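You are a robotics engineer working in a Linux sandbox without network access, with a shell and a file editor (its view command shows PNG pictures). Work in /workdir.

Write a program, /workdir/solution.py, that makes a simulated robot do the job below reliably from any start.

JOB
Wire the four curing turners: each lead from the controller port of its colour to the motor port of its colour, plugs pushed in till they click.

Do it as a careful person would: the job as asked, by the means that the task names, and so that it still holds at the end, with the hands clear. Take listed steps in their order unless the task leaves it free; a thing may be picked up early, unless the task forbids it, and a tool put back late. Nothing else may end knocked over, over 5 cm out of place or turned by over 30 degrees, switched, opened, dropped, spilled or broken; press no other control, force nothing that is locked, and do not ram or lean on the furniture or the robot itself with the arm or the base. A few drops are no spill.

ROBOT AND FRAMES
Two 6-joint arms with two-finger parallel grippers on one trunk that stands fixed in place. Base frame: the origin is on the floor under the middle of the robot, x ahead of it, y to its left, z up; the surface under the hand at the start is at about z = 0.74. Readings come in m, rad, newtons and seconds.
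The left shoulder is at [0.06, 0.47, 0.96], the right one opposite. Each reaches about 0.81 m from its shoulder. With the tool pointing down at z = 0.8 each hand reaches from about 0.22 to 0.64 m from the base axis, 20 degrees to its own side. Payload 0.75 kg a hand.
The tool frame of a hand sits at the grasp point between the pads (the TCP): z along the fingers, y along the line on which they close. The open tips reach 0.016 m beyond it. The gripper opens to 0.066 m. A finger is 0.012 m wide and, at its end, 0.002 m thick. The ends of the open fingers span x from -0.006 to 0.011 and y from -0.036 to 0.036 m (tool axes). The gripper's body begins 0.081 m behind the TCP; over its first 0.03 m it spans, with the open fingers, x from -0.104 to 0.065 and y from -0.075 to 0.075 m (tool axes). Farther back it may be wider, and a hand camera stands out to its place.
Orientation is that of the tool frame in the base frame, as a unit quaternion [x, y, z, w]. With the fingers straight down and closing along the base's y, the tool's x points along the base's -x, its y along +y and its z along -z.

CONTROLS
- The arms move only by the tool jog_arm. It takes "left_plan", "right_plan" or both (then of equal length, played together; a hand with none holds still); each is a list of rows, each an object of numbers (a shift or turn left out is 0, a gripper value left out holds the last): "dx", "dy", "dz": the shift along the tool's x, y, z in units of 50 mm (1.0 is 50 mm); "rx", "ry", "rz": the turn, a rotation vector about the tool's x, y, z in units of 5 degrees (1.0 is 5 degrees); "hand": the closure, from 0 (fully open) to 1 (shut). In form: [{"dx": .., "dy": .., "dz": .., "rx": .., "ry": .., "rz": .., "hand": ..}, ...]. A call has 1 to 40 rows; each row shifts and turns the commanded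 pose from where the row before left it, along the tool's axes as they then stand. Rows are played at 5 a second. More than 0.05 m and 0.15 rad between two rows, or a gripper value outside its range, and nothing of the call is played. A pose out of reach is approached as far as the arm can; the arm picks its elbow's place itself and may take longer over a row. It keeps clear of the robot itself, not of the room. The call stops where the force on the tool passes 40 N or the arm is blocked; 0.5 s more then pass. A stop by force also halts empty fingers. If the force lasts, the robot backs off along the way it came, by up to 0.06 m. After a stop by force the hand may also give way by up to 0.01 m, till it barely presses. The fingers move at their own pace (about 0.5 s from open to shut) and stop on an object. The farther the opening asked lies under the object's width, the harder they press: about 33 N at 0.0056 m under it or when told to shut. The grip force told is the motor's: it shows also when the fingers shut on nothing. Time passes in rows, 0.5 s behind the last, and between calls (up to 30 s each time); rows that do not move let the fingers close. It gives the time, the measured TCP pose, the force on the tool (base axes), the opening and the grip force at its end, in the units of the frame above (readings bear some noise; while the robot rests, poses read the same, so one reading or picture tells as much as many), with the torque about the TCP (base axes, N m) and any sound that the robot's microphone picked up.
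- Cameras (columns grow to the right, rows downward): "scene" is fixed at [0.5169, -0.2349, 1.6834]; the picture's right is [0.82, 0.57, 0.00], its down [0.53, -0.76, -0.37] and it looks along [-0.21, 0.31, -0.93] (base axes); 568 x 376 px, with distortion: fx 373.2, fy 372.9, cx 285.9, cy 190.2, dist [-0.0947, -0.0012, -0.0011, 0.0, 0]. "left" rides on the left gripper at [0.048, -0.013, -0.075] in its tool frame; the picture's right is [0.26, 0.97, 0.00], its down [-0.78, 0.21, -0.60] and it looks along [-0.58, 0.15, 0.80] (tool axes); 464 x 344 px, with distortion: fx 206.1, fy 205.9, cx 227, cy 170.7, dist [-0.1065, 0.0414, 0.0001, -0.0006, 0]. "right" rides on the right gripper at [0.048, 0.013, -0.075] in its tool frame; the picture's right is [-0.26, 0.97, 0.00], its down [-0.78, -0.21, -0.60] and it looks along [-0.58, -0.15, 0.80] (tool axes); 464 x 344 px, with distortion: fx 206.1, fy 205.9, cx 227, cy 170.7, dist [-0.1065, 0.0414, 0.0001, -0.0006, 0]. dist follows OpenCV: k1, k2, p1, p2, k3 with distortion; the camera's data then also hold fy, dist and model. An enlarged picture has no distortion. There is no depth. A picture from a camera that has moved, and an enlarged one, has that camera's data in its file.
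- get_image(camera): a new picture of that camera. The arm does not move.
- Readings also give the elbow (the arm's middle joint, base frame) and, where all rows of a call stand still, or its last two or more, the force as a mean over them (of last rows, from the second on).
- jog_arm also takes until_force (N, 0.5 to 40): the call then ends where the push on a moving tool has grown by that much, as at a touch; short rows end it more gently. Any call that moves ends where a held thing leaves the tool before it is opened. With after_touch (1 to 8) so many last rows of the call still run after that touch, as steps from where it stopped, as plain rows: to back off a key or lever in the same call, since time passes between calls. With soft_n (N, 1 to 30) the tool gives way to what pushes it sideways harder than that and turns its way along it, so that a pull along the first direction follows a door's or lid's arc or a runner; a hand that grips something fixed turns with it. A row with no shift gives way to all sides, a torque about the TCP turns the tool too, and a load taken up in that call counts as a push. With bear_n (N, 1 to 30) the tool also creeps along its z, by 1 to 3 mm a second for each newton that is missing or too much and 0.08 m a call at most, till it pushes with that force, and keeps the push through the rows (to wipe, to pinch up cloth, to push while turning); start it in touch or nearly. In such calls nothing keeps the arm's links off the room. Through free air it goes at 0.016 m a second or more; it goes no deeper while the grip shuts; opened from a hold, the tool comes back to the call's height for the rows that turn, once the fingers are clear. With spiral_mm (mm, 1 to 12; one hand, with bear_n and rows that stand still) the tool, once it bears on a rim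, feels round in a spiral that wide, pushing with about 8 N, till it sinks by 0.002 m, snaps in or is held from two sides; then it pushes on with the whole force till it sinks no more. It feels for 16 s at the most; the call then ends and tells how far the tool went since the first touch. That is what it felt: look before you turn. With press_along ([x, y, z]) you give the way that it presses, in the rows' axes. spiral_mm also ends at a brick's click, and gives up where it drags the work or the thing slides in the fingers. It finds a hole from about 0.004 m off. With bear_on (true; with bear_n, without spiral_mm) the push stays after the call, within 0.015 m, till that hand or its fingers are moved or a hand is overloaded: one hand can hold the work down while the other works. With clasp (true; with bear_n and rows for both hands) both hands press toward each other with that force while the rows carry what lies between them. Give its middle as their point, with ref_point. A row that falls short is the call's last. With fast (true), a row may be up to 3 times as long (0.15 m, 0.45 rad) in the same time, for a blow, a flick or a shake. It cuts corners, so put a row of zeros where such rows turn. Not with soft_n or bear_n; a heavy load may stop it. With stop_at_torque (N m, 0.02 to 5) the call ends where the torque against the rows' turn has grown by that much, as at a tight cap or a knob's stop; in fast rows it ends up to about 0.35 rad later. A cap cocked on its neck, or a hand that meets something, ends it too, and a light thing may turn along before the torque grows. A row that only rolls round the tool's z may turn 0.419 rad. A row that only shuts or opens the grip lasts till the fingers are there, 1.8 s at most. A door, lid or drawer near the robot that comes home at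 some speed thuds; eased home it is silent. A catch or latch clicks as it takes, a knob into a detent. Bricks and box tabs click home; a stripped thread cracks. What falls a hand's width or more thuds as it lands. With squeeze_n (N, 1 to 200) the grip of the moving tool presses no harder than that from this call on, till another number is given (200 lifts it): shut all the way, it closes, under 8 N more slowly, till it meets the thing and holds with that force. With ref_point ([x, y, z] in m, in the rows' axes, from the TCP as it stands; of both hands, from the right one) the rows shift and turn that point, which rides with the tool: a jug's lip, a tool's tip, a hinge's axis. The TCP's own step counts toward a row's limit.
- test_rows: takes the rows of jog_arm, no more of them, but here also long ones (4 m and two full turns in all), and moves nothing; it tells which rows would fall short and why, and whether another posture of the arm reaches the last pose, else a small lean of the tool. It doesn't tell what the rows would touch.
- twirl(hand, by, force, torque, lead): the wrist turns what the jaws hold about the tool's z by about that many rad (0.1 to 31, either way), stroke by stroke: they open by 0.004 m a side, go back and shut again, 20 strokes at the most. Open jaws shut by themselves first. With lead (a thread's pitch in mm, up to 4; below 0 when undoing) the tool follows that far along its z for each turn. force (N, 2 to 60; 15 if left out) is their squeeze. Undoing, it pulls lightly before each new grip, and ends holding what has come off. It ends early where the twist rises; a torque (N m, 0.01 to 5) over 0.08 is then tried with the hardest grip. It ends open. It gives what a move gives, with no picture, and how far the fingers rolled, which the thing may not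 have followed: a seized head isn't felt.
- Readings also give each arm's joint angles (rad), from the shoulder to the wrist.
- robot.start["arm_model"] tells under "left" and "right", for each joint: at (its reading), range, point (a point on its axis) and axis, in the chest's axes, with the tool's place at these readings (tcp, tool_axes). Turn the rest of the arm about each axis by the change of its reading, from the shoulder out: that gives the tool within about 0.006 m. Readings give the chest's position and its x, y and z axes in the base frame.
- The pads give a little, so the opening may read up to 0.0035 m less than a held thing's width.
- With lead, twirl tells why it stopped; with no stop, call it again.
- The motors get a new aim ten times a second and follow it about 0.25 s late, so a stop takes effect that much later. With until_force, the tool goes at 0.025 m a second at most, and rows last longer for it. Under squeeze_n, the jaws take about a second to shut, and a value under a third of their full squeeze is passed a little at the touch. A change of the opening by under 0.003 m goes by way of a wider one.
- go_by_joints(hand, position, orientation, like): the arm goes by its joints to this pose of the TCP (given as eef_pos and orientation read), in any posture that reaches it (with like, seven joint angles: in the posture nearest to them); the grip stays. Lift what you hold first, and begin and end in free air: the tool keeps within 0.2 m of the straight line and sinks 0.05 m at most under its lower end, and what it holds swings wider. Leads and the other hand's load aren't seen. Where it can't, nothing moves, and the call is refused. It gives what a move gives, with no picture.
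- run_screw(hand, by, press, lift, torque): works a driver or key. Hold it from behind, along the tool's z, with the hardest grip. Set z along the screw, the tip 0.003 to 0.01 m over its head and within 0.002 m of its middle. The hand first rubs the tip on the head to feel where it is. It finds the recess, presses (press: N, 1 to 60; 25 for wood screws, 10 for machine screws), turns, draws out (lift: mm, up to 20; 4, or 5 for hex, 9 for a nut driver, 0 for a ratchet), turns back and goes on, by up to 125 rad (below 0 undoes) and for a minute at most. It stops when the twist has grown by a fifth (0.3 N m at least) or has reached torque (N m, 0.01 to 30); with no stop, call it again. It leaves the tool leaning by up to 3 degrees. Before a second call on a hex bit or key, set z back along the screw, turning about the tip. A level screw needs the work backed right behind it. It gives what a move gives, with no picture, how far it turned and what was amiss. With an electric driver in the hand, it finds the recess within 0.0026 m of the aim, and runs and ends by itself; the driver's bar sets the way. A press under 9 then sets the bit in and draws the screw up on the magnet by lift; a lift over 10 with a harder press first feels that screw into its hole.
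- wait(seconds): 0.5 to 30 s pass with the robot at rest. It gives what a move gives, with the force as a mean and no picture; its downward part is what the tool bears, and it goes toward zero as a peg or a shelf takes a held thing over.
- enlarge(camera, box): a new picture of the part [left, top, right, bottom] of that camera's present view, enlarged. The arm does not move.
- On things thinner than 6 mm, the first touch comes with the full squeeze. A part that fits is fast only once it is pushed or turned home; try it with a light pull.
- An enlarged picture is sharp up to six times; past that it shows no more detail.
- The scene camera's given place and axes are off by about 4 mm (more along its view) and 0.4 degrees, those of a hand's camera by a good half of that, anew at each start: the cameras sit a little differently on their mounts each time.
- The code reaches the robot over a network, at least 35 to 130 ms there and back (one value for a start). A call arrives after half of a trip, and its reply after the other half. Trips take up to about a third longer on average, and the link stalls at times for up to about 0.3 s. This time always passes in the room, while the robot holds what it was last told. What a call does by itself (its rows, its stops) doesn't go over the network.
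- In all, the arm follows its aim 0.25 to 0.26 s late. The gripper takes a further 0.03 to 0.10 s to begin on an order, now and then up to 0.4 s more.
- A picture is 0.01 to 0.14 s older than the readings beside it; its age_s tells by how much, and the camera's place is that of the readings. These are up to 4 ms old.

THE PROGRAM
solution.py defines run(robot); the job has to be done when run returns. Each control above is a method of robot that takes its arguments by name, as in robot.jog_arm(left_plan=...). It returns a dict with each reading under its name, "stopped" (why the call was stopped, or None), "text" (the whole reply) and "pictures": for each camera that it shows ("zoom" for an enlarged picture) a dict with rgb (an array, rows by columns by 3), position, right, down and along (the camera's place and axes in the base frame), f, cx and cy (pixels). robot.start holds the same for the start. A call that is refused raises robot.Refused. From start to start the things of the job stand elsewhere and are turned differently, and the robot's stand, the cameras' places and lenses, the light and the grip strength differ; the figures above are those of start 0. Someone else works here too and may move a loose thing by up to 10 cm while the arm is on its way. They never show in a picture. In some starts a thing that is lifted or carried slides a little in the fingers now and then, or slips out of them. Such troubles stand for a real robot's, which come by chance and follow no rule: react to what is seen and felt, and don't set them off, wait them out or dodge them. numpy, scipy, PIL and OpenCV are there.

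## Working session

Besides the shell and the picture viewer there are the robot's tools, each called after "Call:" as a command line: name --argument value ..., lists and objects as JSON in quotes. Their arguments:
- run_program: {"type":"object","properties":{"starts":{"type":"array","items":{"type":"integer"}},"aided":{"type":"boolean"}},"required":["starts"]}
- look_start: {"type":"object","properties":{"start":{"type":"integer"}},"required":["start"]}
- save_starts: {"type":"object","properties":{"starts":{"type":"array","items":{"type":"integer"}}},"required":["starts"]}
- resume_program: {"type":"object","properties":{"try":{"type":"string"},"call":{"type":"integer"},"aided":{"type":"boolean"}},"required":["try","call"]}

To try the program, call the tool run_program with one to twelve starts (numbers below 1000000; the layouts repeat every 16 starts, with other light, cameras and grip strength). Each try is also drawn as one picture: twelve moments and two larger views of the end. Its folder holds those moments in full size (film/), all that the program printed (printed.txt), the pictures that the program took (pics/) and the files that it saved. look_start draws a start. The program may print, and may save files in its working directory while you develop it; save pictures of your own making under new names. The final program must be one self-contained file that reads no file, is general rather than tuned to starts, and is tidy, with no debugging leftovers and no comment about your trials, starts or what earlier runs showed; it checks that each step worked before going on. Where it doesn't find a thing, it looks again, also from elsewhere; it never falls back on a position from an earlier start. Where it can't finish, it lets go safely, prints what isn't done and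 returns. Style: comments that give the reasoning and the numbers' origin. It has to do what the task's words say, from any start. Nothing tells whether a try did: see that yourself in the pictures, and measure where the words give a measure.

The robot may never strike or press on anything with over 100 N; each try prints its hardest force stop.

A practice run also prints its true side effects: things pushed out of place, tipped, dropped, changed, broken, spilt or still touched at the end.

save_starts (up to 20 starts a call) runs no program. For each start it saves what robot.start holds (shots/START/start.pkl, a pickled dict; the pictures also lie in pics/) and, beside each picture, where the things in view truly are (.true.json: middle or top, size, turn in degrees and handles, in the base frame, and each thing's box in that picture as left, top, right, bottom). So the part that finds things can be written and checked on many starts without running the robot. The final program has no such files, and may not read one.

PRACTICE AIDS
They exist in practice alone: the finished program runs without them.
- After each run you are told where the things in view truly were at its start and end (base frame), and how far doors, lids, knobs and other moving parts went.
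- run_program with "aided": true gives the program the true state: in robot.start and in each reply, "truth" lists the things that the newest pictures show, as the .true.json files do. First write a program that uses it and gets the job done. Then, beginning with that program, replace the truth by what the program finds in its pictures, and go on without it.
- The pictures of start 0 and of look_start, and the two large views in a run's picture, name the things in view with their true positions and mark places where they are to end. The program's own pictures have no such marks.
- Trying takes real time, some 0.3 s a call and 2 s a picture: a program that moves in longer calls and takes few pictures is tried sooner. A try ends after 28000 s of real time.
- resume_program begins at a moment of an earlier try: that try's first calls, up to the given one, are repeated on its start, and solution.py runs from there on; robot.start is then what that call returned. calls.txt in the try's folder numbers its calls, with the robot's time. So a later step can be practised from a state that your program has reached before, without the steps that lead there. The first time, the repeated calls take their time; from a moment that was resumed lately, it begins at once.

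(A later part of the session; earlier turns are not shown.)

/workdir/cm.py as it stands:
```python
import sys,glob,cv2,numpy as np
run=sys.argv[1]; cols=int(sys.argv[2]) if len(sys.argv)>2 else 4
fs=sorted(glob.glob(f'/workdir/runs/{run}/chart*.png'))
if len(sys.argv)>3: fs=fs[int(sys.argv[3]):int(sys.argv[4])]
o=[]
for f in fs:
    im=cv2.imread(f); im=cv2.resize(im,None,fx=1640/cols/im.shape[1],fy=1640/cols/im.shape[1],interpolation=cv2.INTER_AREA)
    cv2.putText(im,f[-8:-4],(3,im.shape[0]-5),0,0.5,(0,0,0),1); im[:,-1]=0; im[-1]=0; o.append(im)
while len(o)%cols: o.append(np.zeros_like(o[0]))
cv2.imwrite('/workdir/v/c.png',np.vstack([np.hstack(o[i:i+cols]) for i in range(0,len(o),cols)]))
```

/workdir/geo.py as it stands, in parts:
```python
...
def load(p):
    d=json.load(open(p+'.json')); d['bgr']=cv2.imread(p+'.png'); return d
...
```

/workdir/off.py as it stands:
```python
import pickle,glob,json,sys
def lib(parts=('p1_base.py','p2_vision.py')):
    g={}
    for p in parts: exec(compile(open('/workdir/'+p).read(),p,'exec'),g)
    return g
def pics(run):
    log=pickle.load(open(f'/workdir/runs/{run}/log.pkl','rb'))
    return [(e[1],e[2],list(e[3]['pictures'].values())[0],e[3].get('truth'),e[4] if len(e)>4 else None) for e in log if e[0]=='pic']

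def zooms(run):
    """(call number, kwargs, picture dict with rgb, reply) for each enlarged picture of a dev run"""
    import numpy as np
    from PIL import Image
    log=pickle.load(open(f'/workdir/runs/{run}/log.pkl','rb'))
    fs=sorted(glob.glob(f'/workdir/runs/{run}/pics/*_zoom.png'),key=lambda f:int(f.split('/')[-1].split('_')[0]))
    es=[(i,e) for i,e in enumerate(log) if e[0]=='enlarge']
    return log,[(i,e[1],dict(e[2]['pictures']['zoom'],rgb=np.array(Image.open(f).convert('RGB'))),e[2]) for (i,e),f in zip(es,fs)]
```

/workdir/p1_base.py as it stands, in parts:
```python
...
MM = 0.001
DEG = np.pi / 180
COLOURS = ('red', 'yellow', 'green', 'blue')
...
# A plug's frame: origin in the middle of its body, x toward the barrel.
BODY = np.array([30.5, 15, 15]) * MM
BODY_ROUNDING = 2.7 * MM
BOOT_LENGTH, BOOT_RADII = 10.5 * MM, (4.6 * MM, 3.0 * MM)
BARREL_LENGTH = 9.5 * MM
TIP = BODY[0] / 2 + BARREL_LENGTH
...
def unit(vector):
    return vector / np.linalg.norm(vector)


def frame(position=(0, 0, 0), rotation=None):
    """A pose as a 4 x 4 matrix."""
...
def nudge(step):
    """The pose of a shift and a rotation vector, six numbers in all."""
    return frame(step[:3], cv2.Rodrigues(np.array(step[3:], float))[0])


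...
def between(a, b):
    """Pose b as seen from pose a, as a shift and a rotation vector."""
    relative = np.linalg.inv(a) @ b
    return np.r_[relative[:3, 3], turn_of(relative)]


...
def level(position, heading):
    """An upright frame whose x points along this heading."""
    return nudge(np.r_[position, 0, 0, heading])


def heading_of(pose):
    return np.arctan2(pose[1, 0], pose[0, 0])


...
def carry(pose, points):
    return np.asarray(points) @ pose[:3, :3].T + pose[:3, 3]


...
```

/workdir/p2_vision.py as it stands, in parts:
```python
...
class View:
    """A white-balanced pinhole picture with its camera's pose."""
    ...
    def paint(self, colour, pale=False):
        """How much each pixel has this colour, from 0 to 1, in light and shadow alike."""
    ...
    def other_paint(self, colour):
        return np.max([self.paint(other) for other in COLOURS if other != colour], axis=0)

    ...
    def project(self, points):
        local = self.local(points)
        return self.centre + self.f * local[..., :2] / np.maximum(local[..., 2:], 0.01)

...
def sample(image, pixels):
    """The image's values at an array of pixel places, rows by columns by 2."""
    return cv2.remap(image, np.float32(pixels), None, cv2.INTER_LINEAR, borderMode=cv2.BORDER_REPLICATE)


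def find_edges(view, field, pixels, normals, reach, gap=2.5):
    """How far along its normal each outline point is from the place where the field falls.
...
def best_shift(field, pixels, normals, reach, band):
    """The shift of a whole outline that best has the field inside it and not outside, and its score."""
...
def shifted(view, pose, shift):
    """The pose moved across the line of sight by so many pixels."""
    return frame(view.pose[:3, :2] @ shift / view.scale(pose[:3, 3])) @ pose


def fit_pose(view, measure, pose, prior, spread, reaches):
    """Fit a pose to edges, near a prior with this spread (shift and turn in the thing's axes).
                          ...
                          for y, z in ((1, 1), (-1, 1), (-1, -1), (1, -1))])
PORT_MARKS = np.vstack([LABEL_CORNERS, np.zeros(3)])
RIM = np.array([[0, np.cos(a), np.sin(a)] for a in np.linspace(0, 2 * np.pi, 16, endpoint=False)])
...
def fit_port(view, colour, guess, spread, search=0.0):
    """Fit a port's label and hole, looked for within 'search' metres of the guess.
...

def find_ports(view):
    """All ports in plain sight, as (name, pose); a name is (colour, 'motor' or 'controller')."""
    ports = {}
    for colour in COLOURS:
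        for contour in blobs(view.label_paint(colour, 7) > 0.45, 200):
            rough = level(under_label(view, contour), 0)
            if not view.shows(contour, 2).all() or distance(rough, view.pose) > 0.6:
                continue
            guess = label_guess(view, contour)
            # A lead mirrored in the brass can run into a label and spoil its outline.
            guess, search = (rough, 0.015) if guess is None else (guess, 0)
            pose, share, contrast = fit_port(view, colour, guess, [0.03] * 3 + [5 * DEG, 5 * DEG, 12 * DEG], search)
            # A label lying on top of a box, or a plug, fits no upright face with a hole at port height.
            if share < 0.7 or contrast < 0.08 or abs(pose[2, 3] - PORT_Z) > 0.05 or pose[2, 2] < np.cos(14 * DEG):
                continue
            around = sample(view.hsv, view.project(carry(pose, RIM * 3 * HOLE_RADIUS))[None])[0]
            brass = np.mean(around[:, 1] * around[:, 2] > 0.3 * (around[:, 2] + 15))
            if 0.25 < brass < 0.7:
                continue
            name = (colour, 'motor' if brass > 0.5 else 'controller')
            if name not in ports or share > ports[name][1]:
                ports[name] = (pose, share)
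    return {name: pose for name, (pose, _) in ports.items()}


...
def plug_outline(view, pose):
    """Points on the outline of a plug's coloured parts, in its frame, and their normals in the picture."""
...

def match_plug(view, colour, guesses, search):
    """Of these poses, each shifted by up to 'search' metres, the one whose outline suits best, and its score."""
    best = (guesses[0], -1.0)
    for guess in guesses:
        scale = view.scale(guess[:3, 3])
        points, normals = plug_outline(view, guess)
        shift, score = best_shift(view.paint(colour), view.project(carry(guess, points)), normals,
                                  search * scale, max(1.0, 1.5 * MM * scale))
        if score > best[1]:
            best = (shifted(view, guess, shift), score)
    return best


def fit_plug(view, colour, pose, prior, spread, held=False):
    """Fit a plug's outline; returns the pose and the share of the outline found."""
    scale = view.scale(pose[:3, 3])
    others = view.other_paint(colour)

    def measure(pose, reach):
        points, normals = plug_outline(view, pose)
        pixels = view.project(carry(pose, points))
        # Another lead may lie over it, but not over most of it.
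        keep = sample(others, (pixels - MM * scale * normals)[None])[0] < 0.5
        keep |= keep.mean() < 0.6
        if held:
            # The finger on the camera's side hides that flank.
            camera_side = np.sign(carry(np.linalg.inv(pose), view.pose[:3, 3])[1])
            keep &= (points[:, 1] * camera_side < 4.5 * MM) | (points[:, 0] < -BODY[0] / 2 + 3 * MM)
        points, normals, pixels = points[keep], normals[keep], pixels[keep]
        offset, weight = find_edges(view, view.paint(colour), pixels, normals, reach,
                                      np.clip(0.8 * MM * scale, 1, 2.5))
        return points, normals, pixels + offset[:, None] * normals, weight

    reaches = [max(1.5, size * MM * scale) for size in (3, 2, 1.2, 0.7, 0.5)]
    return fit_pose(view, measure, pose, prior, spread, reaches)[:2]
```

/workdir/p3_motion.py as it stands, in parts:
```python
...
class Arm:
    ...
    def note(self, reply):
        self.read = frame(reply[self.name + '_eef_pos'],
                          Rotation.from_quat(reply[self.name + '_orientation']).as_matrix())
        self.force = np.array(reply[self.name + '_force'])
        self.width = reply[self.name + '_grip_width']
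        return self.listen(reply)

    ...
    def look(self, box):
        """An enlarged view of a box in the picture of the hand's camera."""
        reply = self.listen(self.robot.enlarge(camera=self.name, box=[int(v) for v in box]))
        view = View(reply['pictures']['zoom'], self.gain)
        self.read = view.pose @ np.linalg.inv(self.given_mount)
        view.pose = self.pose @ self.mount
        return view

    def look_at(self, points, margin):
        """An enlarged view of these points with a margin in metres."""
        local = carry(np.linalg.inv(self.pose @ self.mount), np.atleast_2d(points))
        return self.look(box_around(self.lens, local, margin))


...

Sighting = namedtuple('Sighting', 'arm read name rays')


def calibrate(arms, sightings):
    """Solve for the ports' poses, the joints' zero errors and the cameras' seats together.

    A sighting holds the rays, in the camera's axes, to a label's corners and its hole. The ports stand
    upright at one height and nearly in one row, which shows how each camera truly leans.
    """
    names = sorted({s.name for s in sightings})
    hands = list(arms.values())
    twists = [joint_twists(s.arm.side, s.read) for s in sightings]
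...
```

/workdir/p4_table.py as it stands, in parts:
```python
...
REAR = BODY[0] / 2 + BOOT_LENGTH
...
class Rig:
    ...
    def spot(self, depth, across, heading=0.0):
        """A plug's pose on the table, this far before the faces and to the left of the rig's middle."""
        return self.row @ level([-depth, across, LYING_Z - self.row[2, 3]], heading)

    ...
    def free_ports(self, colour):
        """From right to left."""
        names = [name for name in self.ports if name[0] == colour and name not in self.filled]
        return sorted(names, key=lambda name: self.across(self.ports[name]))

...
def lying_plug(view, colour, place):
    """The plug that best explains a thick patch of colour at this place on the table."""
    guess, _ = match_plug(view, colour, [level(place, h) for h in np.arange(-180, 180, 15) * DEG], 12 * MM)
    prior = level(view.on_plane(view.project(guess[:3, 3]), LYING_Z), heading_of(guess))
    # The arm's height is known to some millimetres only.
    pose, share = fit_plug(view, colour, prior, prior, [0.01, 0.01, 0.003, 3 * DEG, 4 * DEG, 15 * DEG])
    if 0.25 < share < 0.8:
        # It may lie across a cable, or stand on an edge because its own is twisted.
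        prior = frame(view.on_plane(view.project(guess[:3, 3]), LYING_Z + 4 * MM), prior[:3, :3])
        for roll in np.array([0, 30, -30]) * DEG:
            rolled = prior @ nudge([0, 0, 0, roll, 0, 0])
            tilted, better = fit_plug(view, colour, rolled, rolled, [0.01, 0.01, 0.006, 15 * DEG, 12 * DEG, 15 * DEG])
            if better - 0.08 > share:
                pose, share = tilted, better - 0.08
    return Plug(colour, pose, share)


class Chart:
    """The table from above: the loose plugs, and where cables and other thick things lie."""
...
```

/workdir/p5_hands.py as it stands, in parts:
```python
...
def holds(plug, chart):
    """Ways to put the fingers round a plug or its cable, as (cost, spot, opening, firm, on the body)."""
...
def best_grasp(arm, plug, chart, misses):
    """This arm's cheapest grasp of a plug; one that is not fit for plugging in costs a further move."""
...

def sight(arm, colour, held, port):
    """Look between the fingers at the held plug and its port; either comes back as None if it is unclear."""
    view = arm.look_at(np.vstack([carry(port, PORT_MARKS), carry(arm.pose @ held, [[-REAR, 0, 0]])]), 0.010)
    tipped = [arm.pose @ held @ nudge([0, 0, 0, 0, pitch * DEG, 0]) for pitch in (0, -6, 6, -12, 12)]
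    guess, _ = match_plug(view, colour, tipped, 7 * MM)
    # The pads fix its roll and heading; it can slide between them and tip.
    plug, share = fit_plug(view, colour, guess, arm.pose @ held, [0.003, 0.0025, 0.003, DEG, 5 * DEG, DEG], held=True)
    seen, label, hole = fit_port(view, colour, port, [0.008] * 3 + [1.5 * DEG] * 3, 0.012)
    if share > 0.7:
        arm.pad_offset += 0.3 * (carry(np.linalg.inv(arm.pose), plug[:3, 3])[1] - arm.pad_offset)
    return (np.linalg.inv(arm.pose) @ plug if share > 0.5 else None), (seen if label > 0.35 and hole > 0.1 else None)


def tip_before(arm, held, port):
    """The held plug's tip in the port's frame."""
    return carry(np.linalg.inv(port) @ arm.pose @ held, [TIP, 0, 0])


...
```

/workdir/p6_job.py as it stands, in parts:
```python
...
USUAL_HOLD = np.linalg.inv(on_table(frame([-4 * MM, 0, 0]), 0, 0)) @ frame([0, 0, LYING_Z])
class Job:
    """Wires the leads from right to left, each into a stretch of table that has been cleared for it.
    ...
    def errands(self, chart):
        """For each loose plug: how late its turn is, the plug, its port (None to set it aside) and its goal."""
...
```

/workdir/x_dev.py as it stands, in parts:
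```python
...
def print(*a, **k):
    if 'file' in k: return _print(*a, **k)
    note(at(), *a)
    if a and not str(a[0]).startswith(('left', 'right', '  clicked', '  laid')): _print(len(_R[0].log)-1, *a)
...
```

```bash
cd /workdir; cat >> off.py <<'E'

ALL=('p1_base.py','p2_vision.py','p3_motion.py','p4_table.py','p5_hands.py','p6_job.py')
class Fake:
    """Hands out the recorded replies of a dev run in order (or from .at)."""
    def __init__(s,run):
        s.log,Z=zooms(run); s.start=s.log[0][2]; s.at=1; s.pic={i:p for i,k,p,r in Z}
    def reply(s,**k):
        r=dict(s.log[s.at][2])
        if s.at in s.pic: r['pictures']={'zoom':s.pic[s.at]}
        s.at+=1; return r
    jog_arm=enlarge=reply
def calibrated(run,g):
    import os,numpy as np
    robot=Fake(run); arms={n:g['Arm'](robot,n) for n in g['SIDE']}
    f=f'/workdir/runs/{run}/cal.pkl'
    if not os.path.exists(f):
        S=[]
        for i,(n,k,r) in enumerate(robot.log):
            if n=='enlarge':
                if k['box'][1]!=5: break
                arm=arms[k['camera']]; robot.at=i; view=arm.look([0]*4)
                for name,pose in g['find_ports'](view).items():
                    S.append(g['Sighting'](arm,arm.read,name,(view.project(g['carry'](pose,g['PORT_MARKS']))-view.centre)/view.f))
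        ports=g['calibrate'](arms,S)
        pickle.dump((ports,{n:(a.zeros,a.mount) for n,a in arms.items()}),open(f,'wb'))
    ports,c=pickle.load(open(f,'rb'))
    for n,a in arms.items(): a.zeros,a.mount=c[n]
    return robot,arms,g['Rig'](ports)
def true_plugs(reply,colour=None):
    import numpy as np
    o=[]
    for x in reply.get('truth') or []:
        if x['name'].endswith('plug') and (colour is None or x['name'].startswith(colour)):
            h=np.radians(x['yaw']+90); t=np.radians(x['tilt'])
            o.append((x['name'].split()[0],np.array(x['centre']),np.array([np.cos(h)*np.sin(t),np.sin(h)*np.sin(t),-np.cos(t)])))
    return o
E
python3 - <<'E'
s=open('/workdir/p1_base.py').read()
s=s.replace('''BODY = np.array([30.5, 15, 15]) * MM
BODY_ROUNDING = 2.7 * MM
BOOT_LENGTH, BOOT_RADII = 10.5 * MM, (4.6 * MM, 3.0 * MM)
BARREL_LENGTH = 9.5 * MM''','''BODY = np.array([29.4, 14.45, 14.45]) * MM
BODY_ROUNDING = 2.6 * MM
BOOT_LENGTH, BOOT_RADII = 10.1 * MM, (4.45 * MM, 2.9 * MM)
BARREL_LENGTH = 10 * MM''')
open('/workdir/p1_base.py','w').write(s)

s=open('/workdir/p2_vision.py').read()
old=s[s.index('def match_plug'):]
new='''def match_plug(view, colour, guesses, search):
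    """These poses, each shifted by up to 'search' metres to where its outline suits best; the best come first."""
    matches = []
    for guess in guesses:
        scale = view.scale(guess[:3, 3])
        points, normals = plug_outline(view, guess)
        shift, score = best_shift(view.paint(colour), view.project(carry(guess, points)), normals,
                                  search * scale, max(1.0, 1.5 * MM * scale))
        matches.append((score, shifted(view, guess, shift)))
    return [pose for _, pose in sorted(matches, key=lambda match: -match[0])]


def fit_plug(view, colour, pose, prior, spread, hidden=None):
    """Fit a plug's outline but for the points that 'hidden' tells; returns the pose and the share found."""
    scale = view.scale(pose[:3, 3])
    others = view.other_paint(colour)

    def measure(pose, reach):
        points, normals = plug_outline(view, pose)
        pixels = view.project(carry(pose, points))
        # Another lead may lie over it, but not over most of it.
        keep = sample(others, (pixels - MM * scale * normals)[None])[0] < 0.5
        keep |= keep.mean() < 0.6
        if hidden:
            keep &= ~hidden(carry(pose, points))
        points, normals, pixels = points[keep], normals[keep], pixels[keep]
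        offset, weight = find_edges(view, view.paint(colour), pixels, normals, reach,
                                    np.clip(0.8 * MM * scale, 1, 2.5))
        return points, normals, pixels + offset[:, None] * normals, weight

    reaches = [max(1.5, size * MM * scale) for size in (3, 2, 1.2, 0.7, 0.5)]
    return fit_pose(view, measure, pose, prior, spread, reaches)[:2]

'''
s=s.replace(old,new)
open('/workdir/p2_vision.py','w').write(s)

s=open('/workdir/p4_table.py').read()
s=s.replace("guess, _ = match_plug(view, colour, [level(place, h) for h in np.arange(-180, 180, 15) * DEG], 12 * MM)","guess = match_plug(view, colour, [level(place, h) for h in np.arange(-180, 180, 15) * DEG], 12 * MM)[0]")
open('/workdir/p4_table.py','w').write(s)

s=open('/workdir/p5_hands.py').read()
old=s[s.index('def sight('):s.index('def tip_before')]
new='''def held_plug(view, arm, colour, held):
    """The plug's pose in the hand, without its roll about the barrel, or None if it is unclear."""
    tool = np.linalg.inv(arm.pose)

    def hidden(points):
        """The finger on the camera's side hides that flank, but for its rear."""
        x, y, _ = carry(tool, points).T
        return (-y * arm.side > arm.width / 2 - 2.5 * MM) & (carry(np.linalg.inv(arm.pose @ held), points)[:, 0] > -12 * MM)

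    # A plug that stood on an edge is held across its corners, and the opening tells how far it is rolled.
    roll = np.interp(arm.width, [0.0145, 0.0175, 0.0195], np.array([0, 18, 40]) * DEG)
    guesses = [arm.pose @ held @ nudge([0, 0, 0, 0, pitch, 0]) @ nudge([0, 0, 0, way, 0, 0])
               for pitch in np.arange(-36, 37, 6) * DEG for way in {roll, -roll}]
    fits = []
    for guess in match_plug(view, colour, guesses, 7 * MM)[:3]:
        # The pads fix its heading; it can slide between them and tip.
        prior = frame(carry(arm.pose, held[:3, 3]), guess[:3, :3])
        fits.append(fit_plug(view, colour, guess, prior, [0.004] * 3 + [DEG + roll / 3, 6 * DEG, DEG], hidden))
    plug, share = max(fits, key=lambda fit: fit[1])
    if share < 0.55:
        return None
    plug = tool @ plug
    if share > 0.7:
        arm.pad_offset += 0.3 * (plug[1, 3] - arm.pad_offset)
    up = unit(np.cross(plug[:3, 0], held[:3, 1]))
    return frame(plug[:3, 3], np.column_stack([plug[:3, 0], np.cross(up, plug[:3, 0]), up]))


def sight(arm, colour, held, port):
    """Look between the fingers at the held plug and its port; either comes back as None if it is unclear."""
    view = arm.look_at(np.vstack([carry(port, PORT_MARKS), carry(arm.pose @ held, [[-REAR, 0, 0]])]), 0.010)
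    seen, label, hole = fit_port(view, colour, port, [0.008] * 3 + [1.5 * DEG] * 3, 0.012)
    return held_plug(view, arm, colour, held), (seen if label > 0.35 and hole > 0.1 else None)


'''
s=s.replace(old,new)
open('/workdir/p5_hands.py','w').write(s)
E
cat > ts.py <<'E'
# ts.py runs... : replays the sights of each plug_in offline and compares with the truth
import sys,re,numpy as np
from off import *
g=lib(ALL); globals().update(g)
last={}
_fp=g['fit_plug']
def fp(*a,**k):
    r=_fp(*a,**k); last['s']=max(last.get('s',0),r[1]); return r
g['fit_plug']=fp
rows=[]; V='-v' in sys.argv
for run in [a for a in sys.argv[1:] if a[0]!='-']:
    robot,arms,rig=calibrated(run,g); L=robot.log
    ys=[p[1][1] for n,k,r in L for p in true_plugs(r,'blue') if abs(p[1][2]-.78)<.0015 and p[1][0]>.45]
    xs=[p[1][0] for n,k,r in L[-3:] for p in true_plugs(r) if abs(p[1][2]-.78)<.0015]
    cy=round((min(ys)+.155)/.025)*.025; fx=round((np.median(xs)+.015)/.005)*.005
    off=dict(ym=.245,rm=.155,rc=.06,yc=.02,gc=-.02,bc=-.06,bm=-.155,gm=-.245); n=0
    for l in open(f'/workdir/runs/{run}/notes.txt'):
        m=re.search(r"(left|right) hand takes the (\w+).*'(motor|controller)'",l)
        if m: arm=arms[m.group(1)]; col=m.group(2); kind=m.group(3); held=USUAL_HOLD; port=rig.ports[col,kind]; n=0
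        if ' sight ' in l:
            i=int(l.split()[0][1:]); arm.note(L[i-1][2]); robot.at=i; last.clear(); n+=1
            h,p=sight(arm,col,held,port); held=held if h is None else h; port=port if p is None else p
            P=np.array([fx,cy+off[col[0]+kind[0]],.78])
            _,c,d=min(true_plugs(L[i][2],col),key=lambda t:np.linalg.norm(t[1]-P))
            if d[0]<0: d=d*[-1,-1,1]
            T=np.linalg.inv(port)@arm.pose@held
            e=(carry(T,[TIP,0,0])-(c+.025*d-P))*1000; pe=np.degrees(np.arcsin(T[2,0])-np.arcsin(d[2])); hp=between(USUAL_HOLD,held)[4]/DEG
            if n%3==0: rows.append(np.r_[e,pe,last['s']])
            if V or h is None or (n%3==0 and (np.abs(e).max()>1.6 or abs(hp)>10)): print(run[9:],i,n,arm.name[0],col[0],kind[0],e.round(1),f'pitch err {pe:.0f} in hand {hp:.0f} share {last["s"]:.2f} w {arm.width*1000:.1f}',p is not None)
rows=np.array(rows); np.set_printoptions(suppress=True); print(len(rows),np.median(rows,0).round(2),(1.48*np.median(abs(rows-np.median(rows,0)),0)).round(2))
E
time python3 ts.py 014_start0 014_start8 014_start3 014_start9 014_start13
```

```text
8 342 6 l r m [ 0.2  0.1 -0.2] pitch err -2 in hand -23 share 0.94 w 13.9 True
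8 354 9 l r m [ 1.  -0.5  0.1] pitch err -1 in hand -47 share 0.89 w 13.9 True
8 386 3 l r m [ 0.5  1.8 -1.1] pitch err -8 in hand -16 share 0.88 w 14.0 False
8 398 6 l r m [ 1.2  1.2 -0.5] pitch err -0 in hand -60 share 0.98 w 13.8 True
8 411 9 l r m [2.  0.1 0.5] pitch err -0 in hand -60 share 1.00 w 13.8 True
8 508 3 l r m [1.1 1.7 0.6] pitch err 1 in hand -29 share 0.69 w 14.4 False
8 520 6 l r m [1.4 1.1 0.2] pitch err -2 in hand -63 share 0.87 w 13.8 True
8 533 9 l r m [ 1.4  1.3 -0. ] pitch err -0 in hand -64 share 0.94 w 13.8 True
8 568 3 l r m [-4.7  0.6  0.6] pitch err -5 in hand -28 share 0.74 w 14.4 True
8 580 6 l r m [ 6.5  2.5 -2.8] pitch err -5 in hand -67 share 0.82 w 14.2 True
8 593 9 l r m [ 6.8  2.4 -2.8] pitch err -6 in hand -66 share 0.77 w 14.2 True
51 [ 0.23  0.21  0.01 -0.96  0.96] [1.   0.6  0.6  0.89 0.03]
real	1m20.177s
user	1m28.290s
sys	0m0.828s
```

View /workdir/runs/014_start9/film.png

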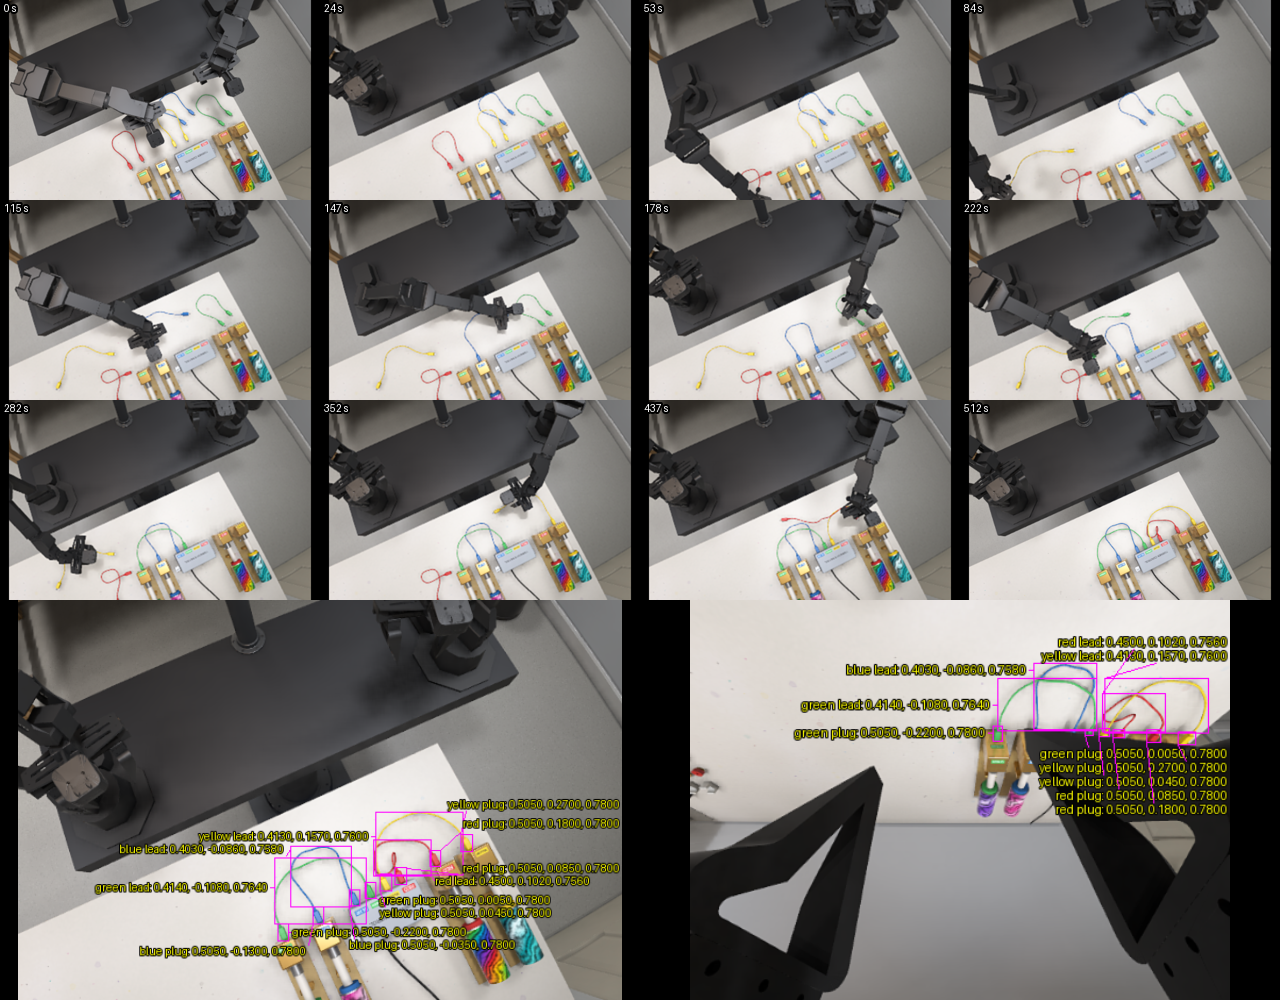

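```bash
cd /workdir; python3 cm.py 014_start9 4; cp v/c.png v/c1.png; python3 cm.py 014_start3 4 0 16; python3 -c "
import cv2,numpy as np
cv2.imwrite('v/c.png',np.vstack([cv2.imread('v/c1.png'),cv2.imread('v/c.png')]))"; grep "takes\|laid\|finger\|click" runs/014_start9/notes.txt | head -8;  grep "takes\|laid\|finger\|click" runs/014_start3/notes.txt | head -32
```

```text
[23 p15] right hand takes the red plug at [ 0.477 -0.205] for None
[33 p16]   laid down at [ 0.62  -0.398] -25
[43 p19] right hand takes the yellow plug at [ 0.48 -0.03] for None
[52 p20]   laid down at [ 0.426 -0.639] -50
[62 p23] right hand takes the blue plug at [0.403 0.057] for ('blue', 'motor')
[85 p27]   clicked into the motor
[89 p30] right hand takes the blue plug at [0.377 0.081] for ('blue', 'controller')
[113 p34]   clicked into the controller
[23 p15] right hand takes the red plug at [ 0.366 -0.256] for None
[33 p16]   laid down at [ 0.62  -0.682] -49
[43 p19] right hand takes the yellow plug at [ 0.406 -0.138] for None
[52 p20]   laid down at [ 0.426 -0.684] -49
[62 p23] right hand takes the blue plug at [ 0.395 -0.01 ] for ('blue', 'motor')
[69 p24]   a finger stopped 12 mm above the table
[74 p27] right hand takes the blue plug at [ 0.396 -0.01 ] for ('blue', 'motor')
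[82 p28]   a finger stopped 8 mm above the table
[87 p31] right hand takes the blue plug at [ 0.396 -0.011] for ('blue', 'motor')
[97 p32]   laid down at [ 0.374 -0.175] -49
[107 p35] right hand takes the blue plug at [ 0.371 -0.18 ] for ('blue', 'motor')
[131 p39]   clicked into the motor
[135 p42] right hand takes the blue plug at [0.44  0.012] for ('blue', 'controller')
[156 p46]   no click from the blue plug
[170 p49]   clicked into the controller
[174 p52] left hand takes the green plug at [0.435 0.128] for ('green', 'motor')
[183 p53]   laid down at [ 0.313 -0.1  ] -49
[193 p56] right hand takes the green plug at [ 0.308 -0.099] for ('green', 'motor')
[217 p60]   clicked into the motor
[221 p63] right hand takes the green plug at [ 0.325 -0.063] for ('green', 'controller')
[244 p67]   clicked into the controller
[248 p70] right hand takes the yellow plug at [ 0.42 -0.68] for ('yellow', 'controller')
[270 p74]   clicked into the controller
[274 p77] right hand takes the yellow plug at [ 0.324 -0.22 ] for ('yellow', 'motor')
[283 p78]   laid down at [0.311 0.08 ] 26
[293 p81] left hand takes the yellow plug at [0.389 0.017] for ('yellow', 'motor')
[301 p82]   the fingers closed to 19.6 mm, not on the yellow plug
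[307 p85] left hand takes the yellow plug at [0.394 0.016] for ('yellow', 'motor')
[316 p86]   the fingers closed to 19.8 mm, not on the yellow plug
[322 p89] left hand takes the yellow plug at [0.394 0.017] for ('yellow', 'motor')
[332 p90]   laid down at [0.369 0.215] 51
[342 p93] left hand takes the yellow plug at [0.375 0.197] for ('yellow', 'motor')
```

View /workdir/v/c.png

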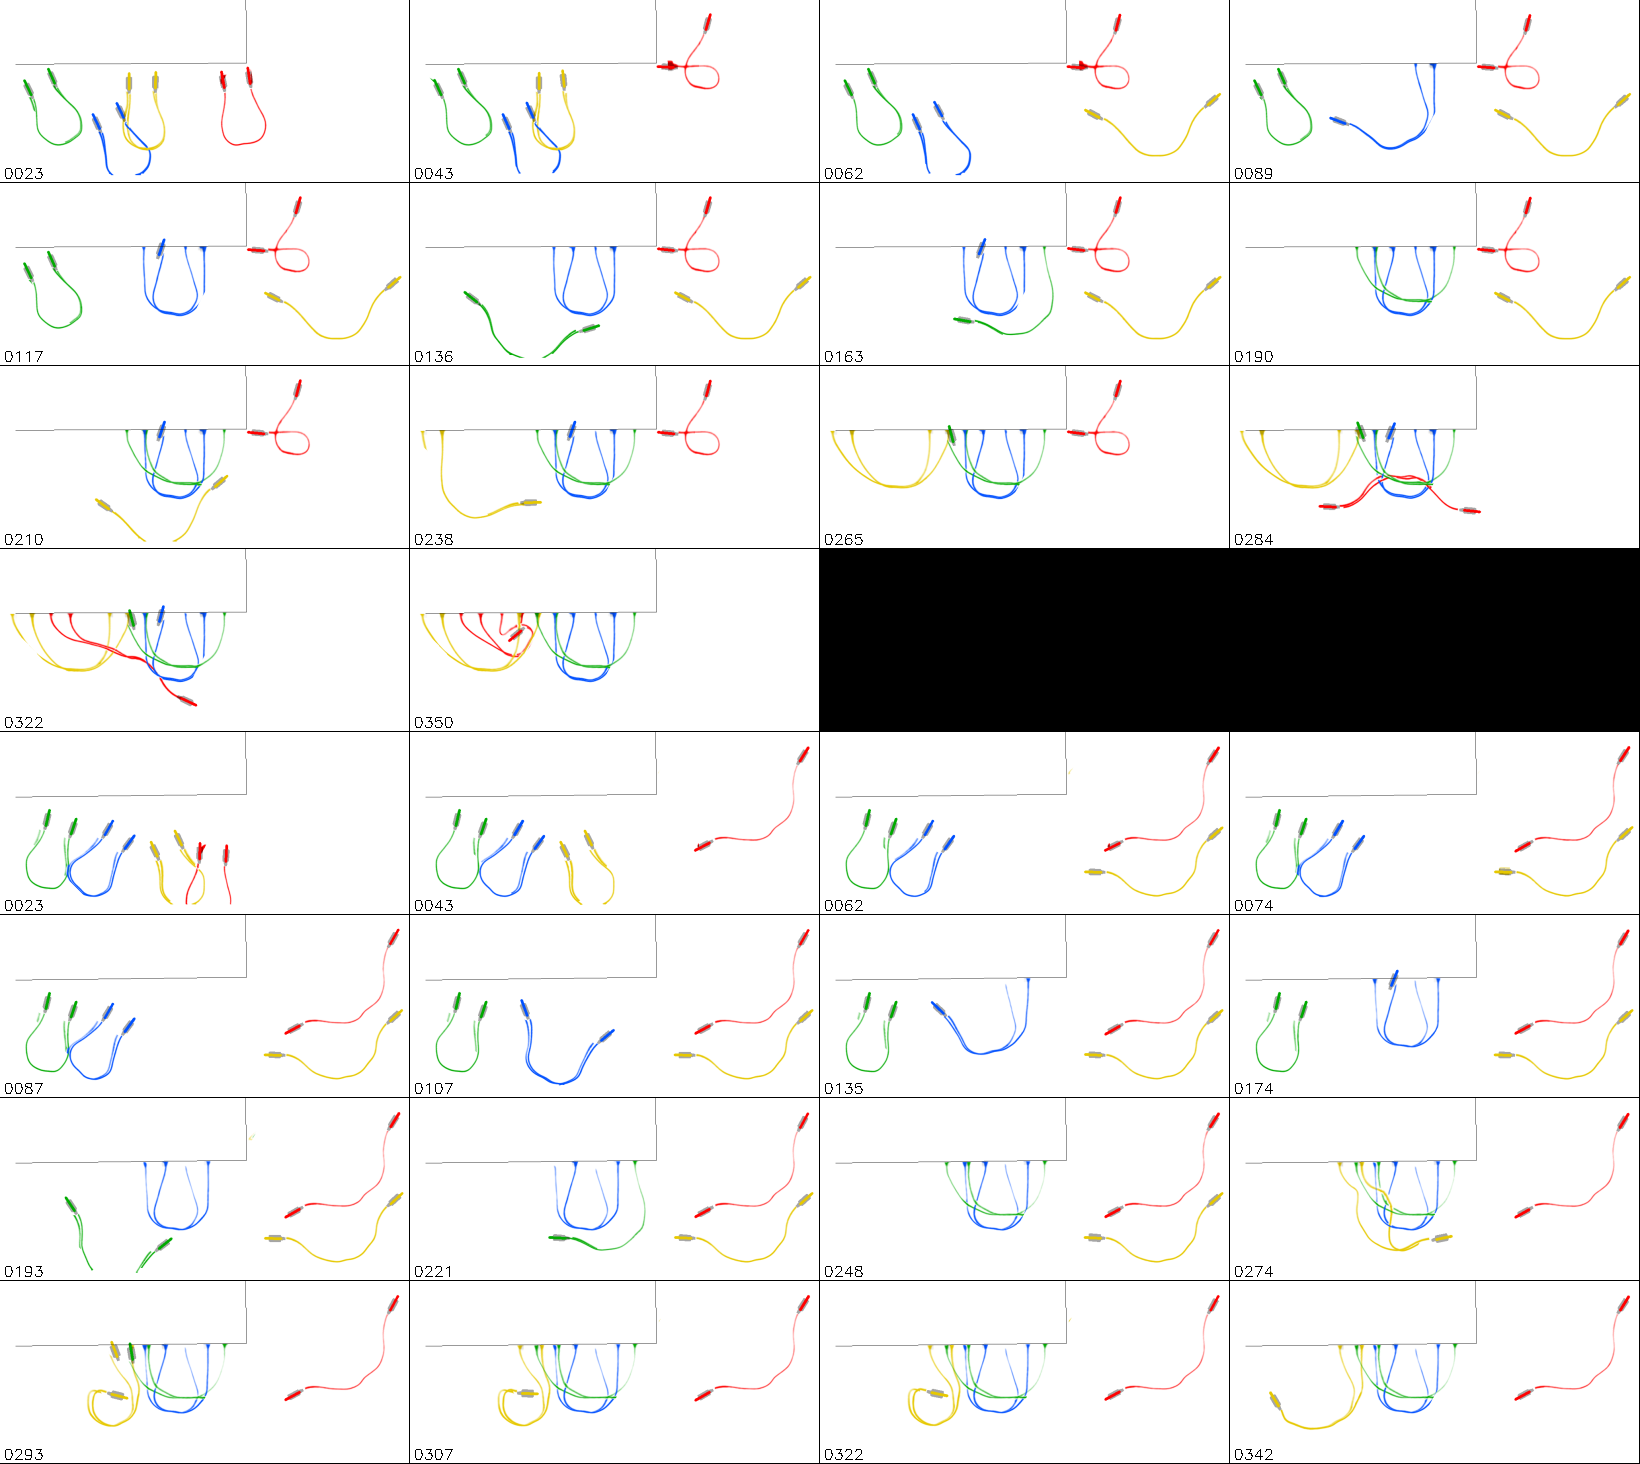

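```bash
cd /workdir; cat > tc.py <<'E'
# tc.py run call... : replays Job.look (ending at this call) and the choice
import sys,re,numpy as np,pickle
from off import *
g=lib(ALL); globals().update(g)
def fmt(T): return f'{T[0,3]*1000:.0f},{T[1,3]*1000:.0f},{T[2,3]*1000:.0f} h{heading_of(T)/DEG:.0f}'
def load(run,call):
    robot,arms,rig=calibrated(run,g)
    c=[c for c in pickle.load(open(f'/workdir/runs/{run}/charts.pkl','rb')) if c['call']==call][0]
    rig.filled=set(c['filled']); views=[]
    for k,(pose,f,centre,gain) in enumerate(c['views']):
        v=View(robot.pic[call-len(c['views'])+1+k],gain); v.pose=pose; views.append(v)
    return robot,arms,rig,views
if __name__=='__main__':
  for call in map(int,sys.argv[2:]):
    robot,arms,rig,views=load(sys.argv[1],call)
    job=Job(arms,rig); job.wired_once={c for c in COLOURS if not rig.free_ports(c)}
    chart=Chart(views,rig); R=np.linalg.inv(rig.spot(0,0))
    print(call,'; '.join(f'{p.colour[0]} {fmt(R@p.pose)} {p.share:.2f}' for p in chart.plugs))
    for e in sorted(job.errands(chart),key=lambda e:e[0])[:4]:
        late,plug,port=e[:3]
        print('  ',late,plug.colour,fmt(R@plug.pose),port,[(a.name[0],(round(float(b.cost),2),b.firm,b.on_body) if (b:=best_grasp(a,plug,chart,[])) else None) for a in arms.values()],
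              'holds',[round(float(h[0]),1) for h in holds(plug,chart)][:14])
E
python3 tc.py 014_start3 248; python3 tc.py 014_start9 23
```

```text
248 r -132,-408,-1 h117 1.00; r 91,-661,-1 h-30 1.00; y -197,-359,-1 h85 1.00; y -106,-661,-1 h-49 0.99
   18 yellow -197,-359,-1 h85 ('yellow', 'motor') [('l', None), ('r', (0.0, True, True))] holds [0.0, 0.3, 0.1, 0.3, 0.1, 0.3, 0.1, 0.4, 0.1, 0.4, 0.7, 0.8, 1.0, 1.1]
   22 yellow -106,-661,-1 h-49 ('yellow', 'controller') [('l', None), ('r', (0.0, True, True))] holds [0.0, 0.3, 0.1, 0.3, 0.1, 0.3, 0.1, 0.4, 0.3, 0.6, 0.7, 0.8, 1.0, 1.1]
   24 red -132,-408,-1 h117 ('red', 'motor') [('l', None), ('r', (0.0, True, True))] holds [0.0, 0.3, 0.1, 0.3, 0.1, 0.3, 0.1, 0.4, 0.1, 0.4, 0.7, 0.8, 1.0, 1.1]
   28 red 91,-661,-1 h-30 ('red', 'controller') [('l', None), ('r', (0.0, True, True))] holds [0.0, 0.3, 0.1, 0.3, 0.1, 0.3, 0.1, 0.4, 0.2, 0.5]
23 y -48,-61,-0 h2 1.00; g -36,198,-0 h25 1.00; g -63,257,-0 h26 1.00; b -123,27,-0 h25 1.00; b -151,87,-0 h25 1.00; r -47,-231,-1 h9 1.00; r -37,-297,-0 h9 1.00; y -46,9,-1 h3 1.00
   -6 red -47,-231,-1 h9 None [('l', None), ('r', (1.13, True, True))] holds [4.2, 4.5, 8.6, 8.9, 1.1, 1.4, 9.9, 10.2, 0.1, 0.4, 0.7, 0.8, 1.0, 1.1]
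   -4 yellow -48,-61,-0 h2 None [('l', (0.97, True, True)), ('r', (0.0, True, True))] holds [0.0, 0.3, 0.1, 0.3, 0.1, 0.3, 0.1, 0.4, 0.9, 1.2, 1.4, 1.0, 1.0, 1.1]
   0 yellow -46,9,-1 h3 None [('l', (0.06, True, True)), ('r', (0.95, True, True))] holds [0.0, 0.3, 0.1, 0.3, 0.1, 0.3, 0.1, 0.4, 0.3, 0.6, 2.9, 2.7, 2.5, 3.8]
   14 blue -123,27,-0 h25 ('blue', 'motor') [('l', (0.44, True, True)), ('r', (0.62, True, True))] holds [1.5, 1.7, 0.4, 0.7, 3.8, 4.0, 0.2, 0.5, 7.4, 7.7, 8.1, 6.3, 4.3, 2.7]
```

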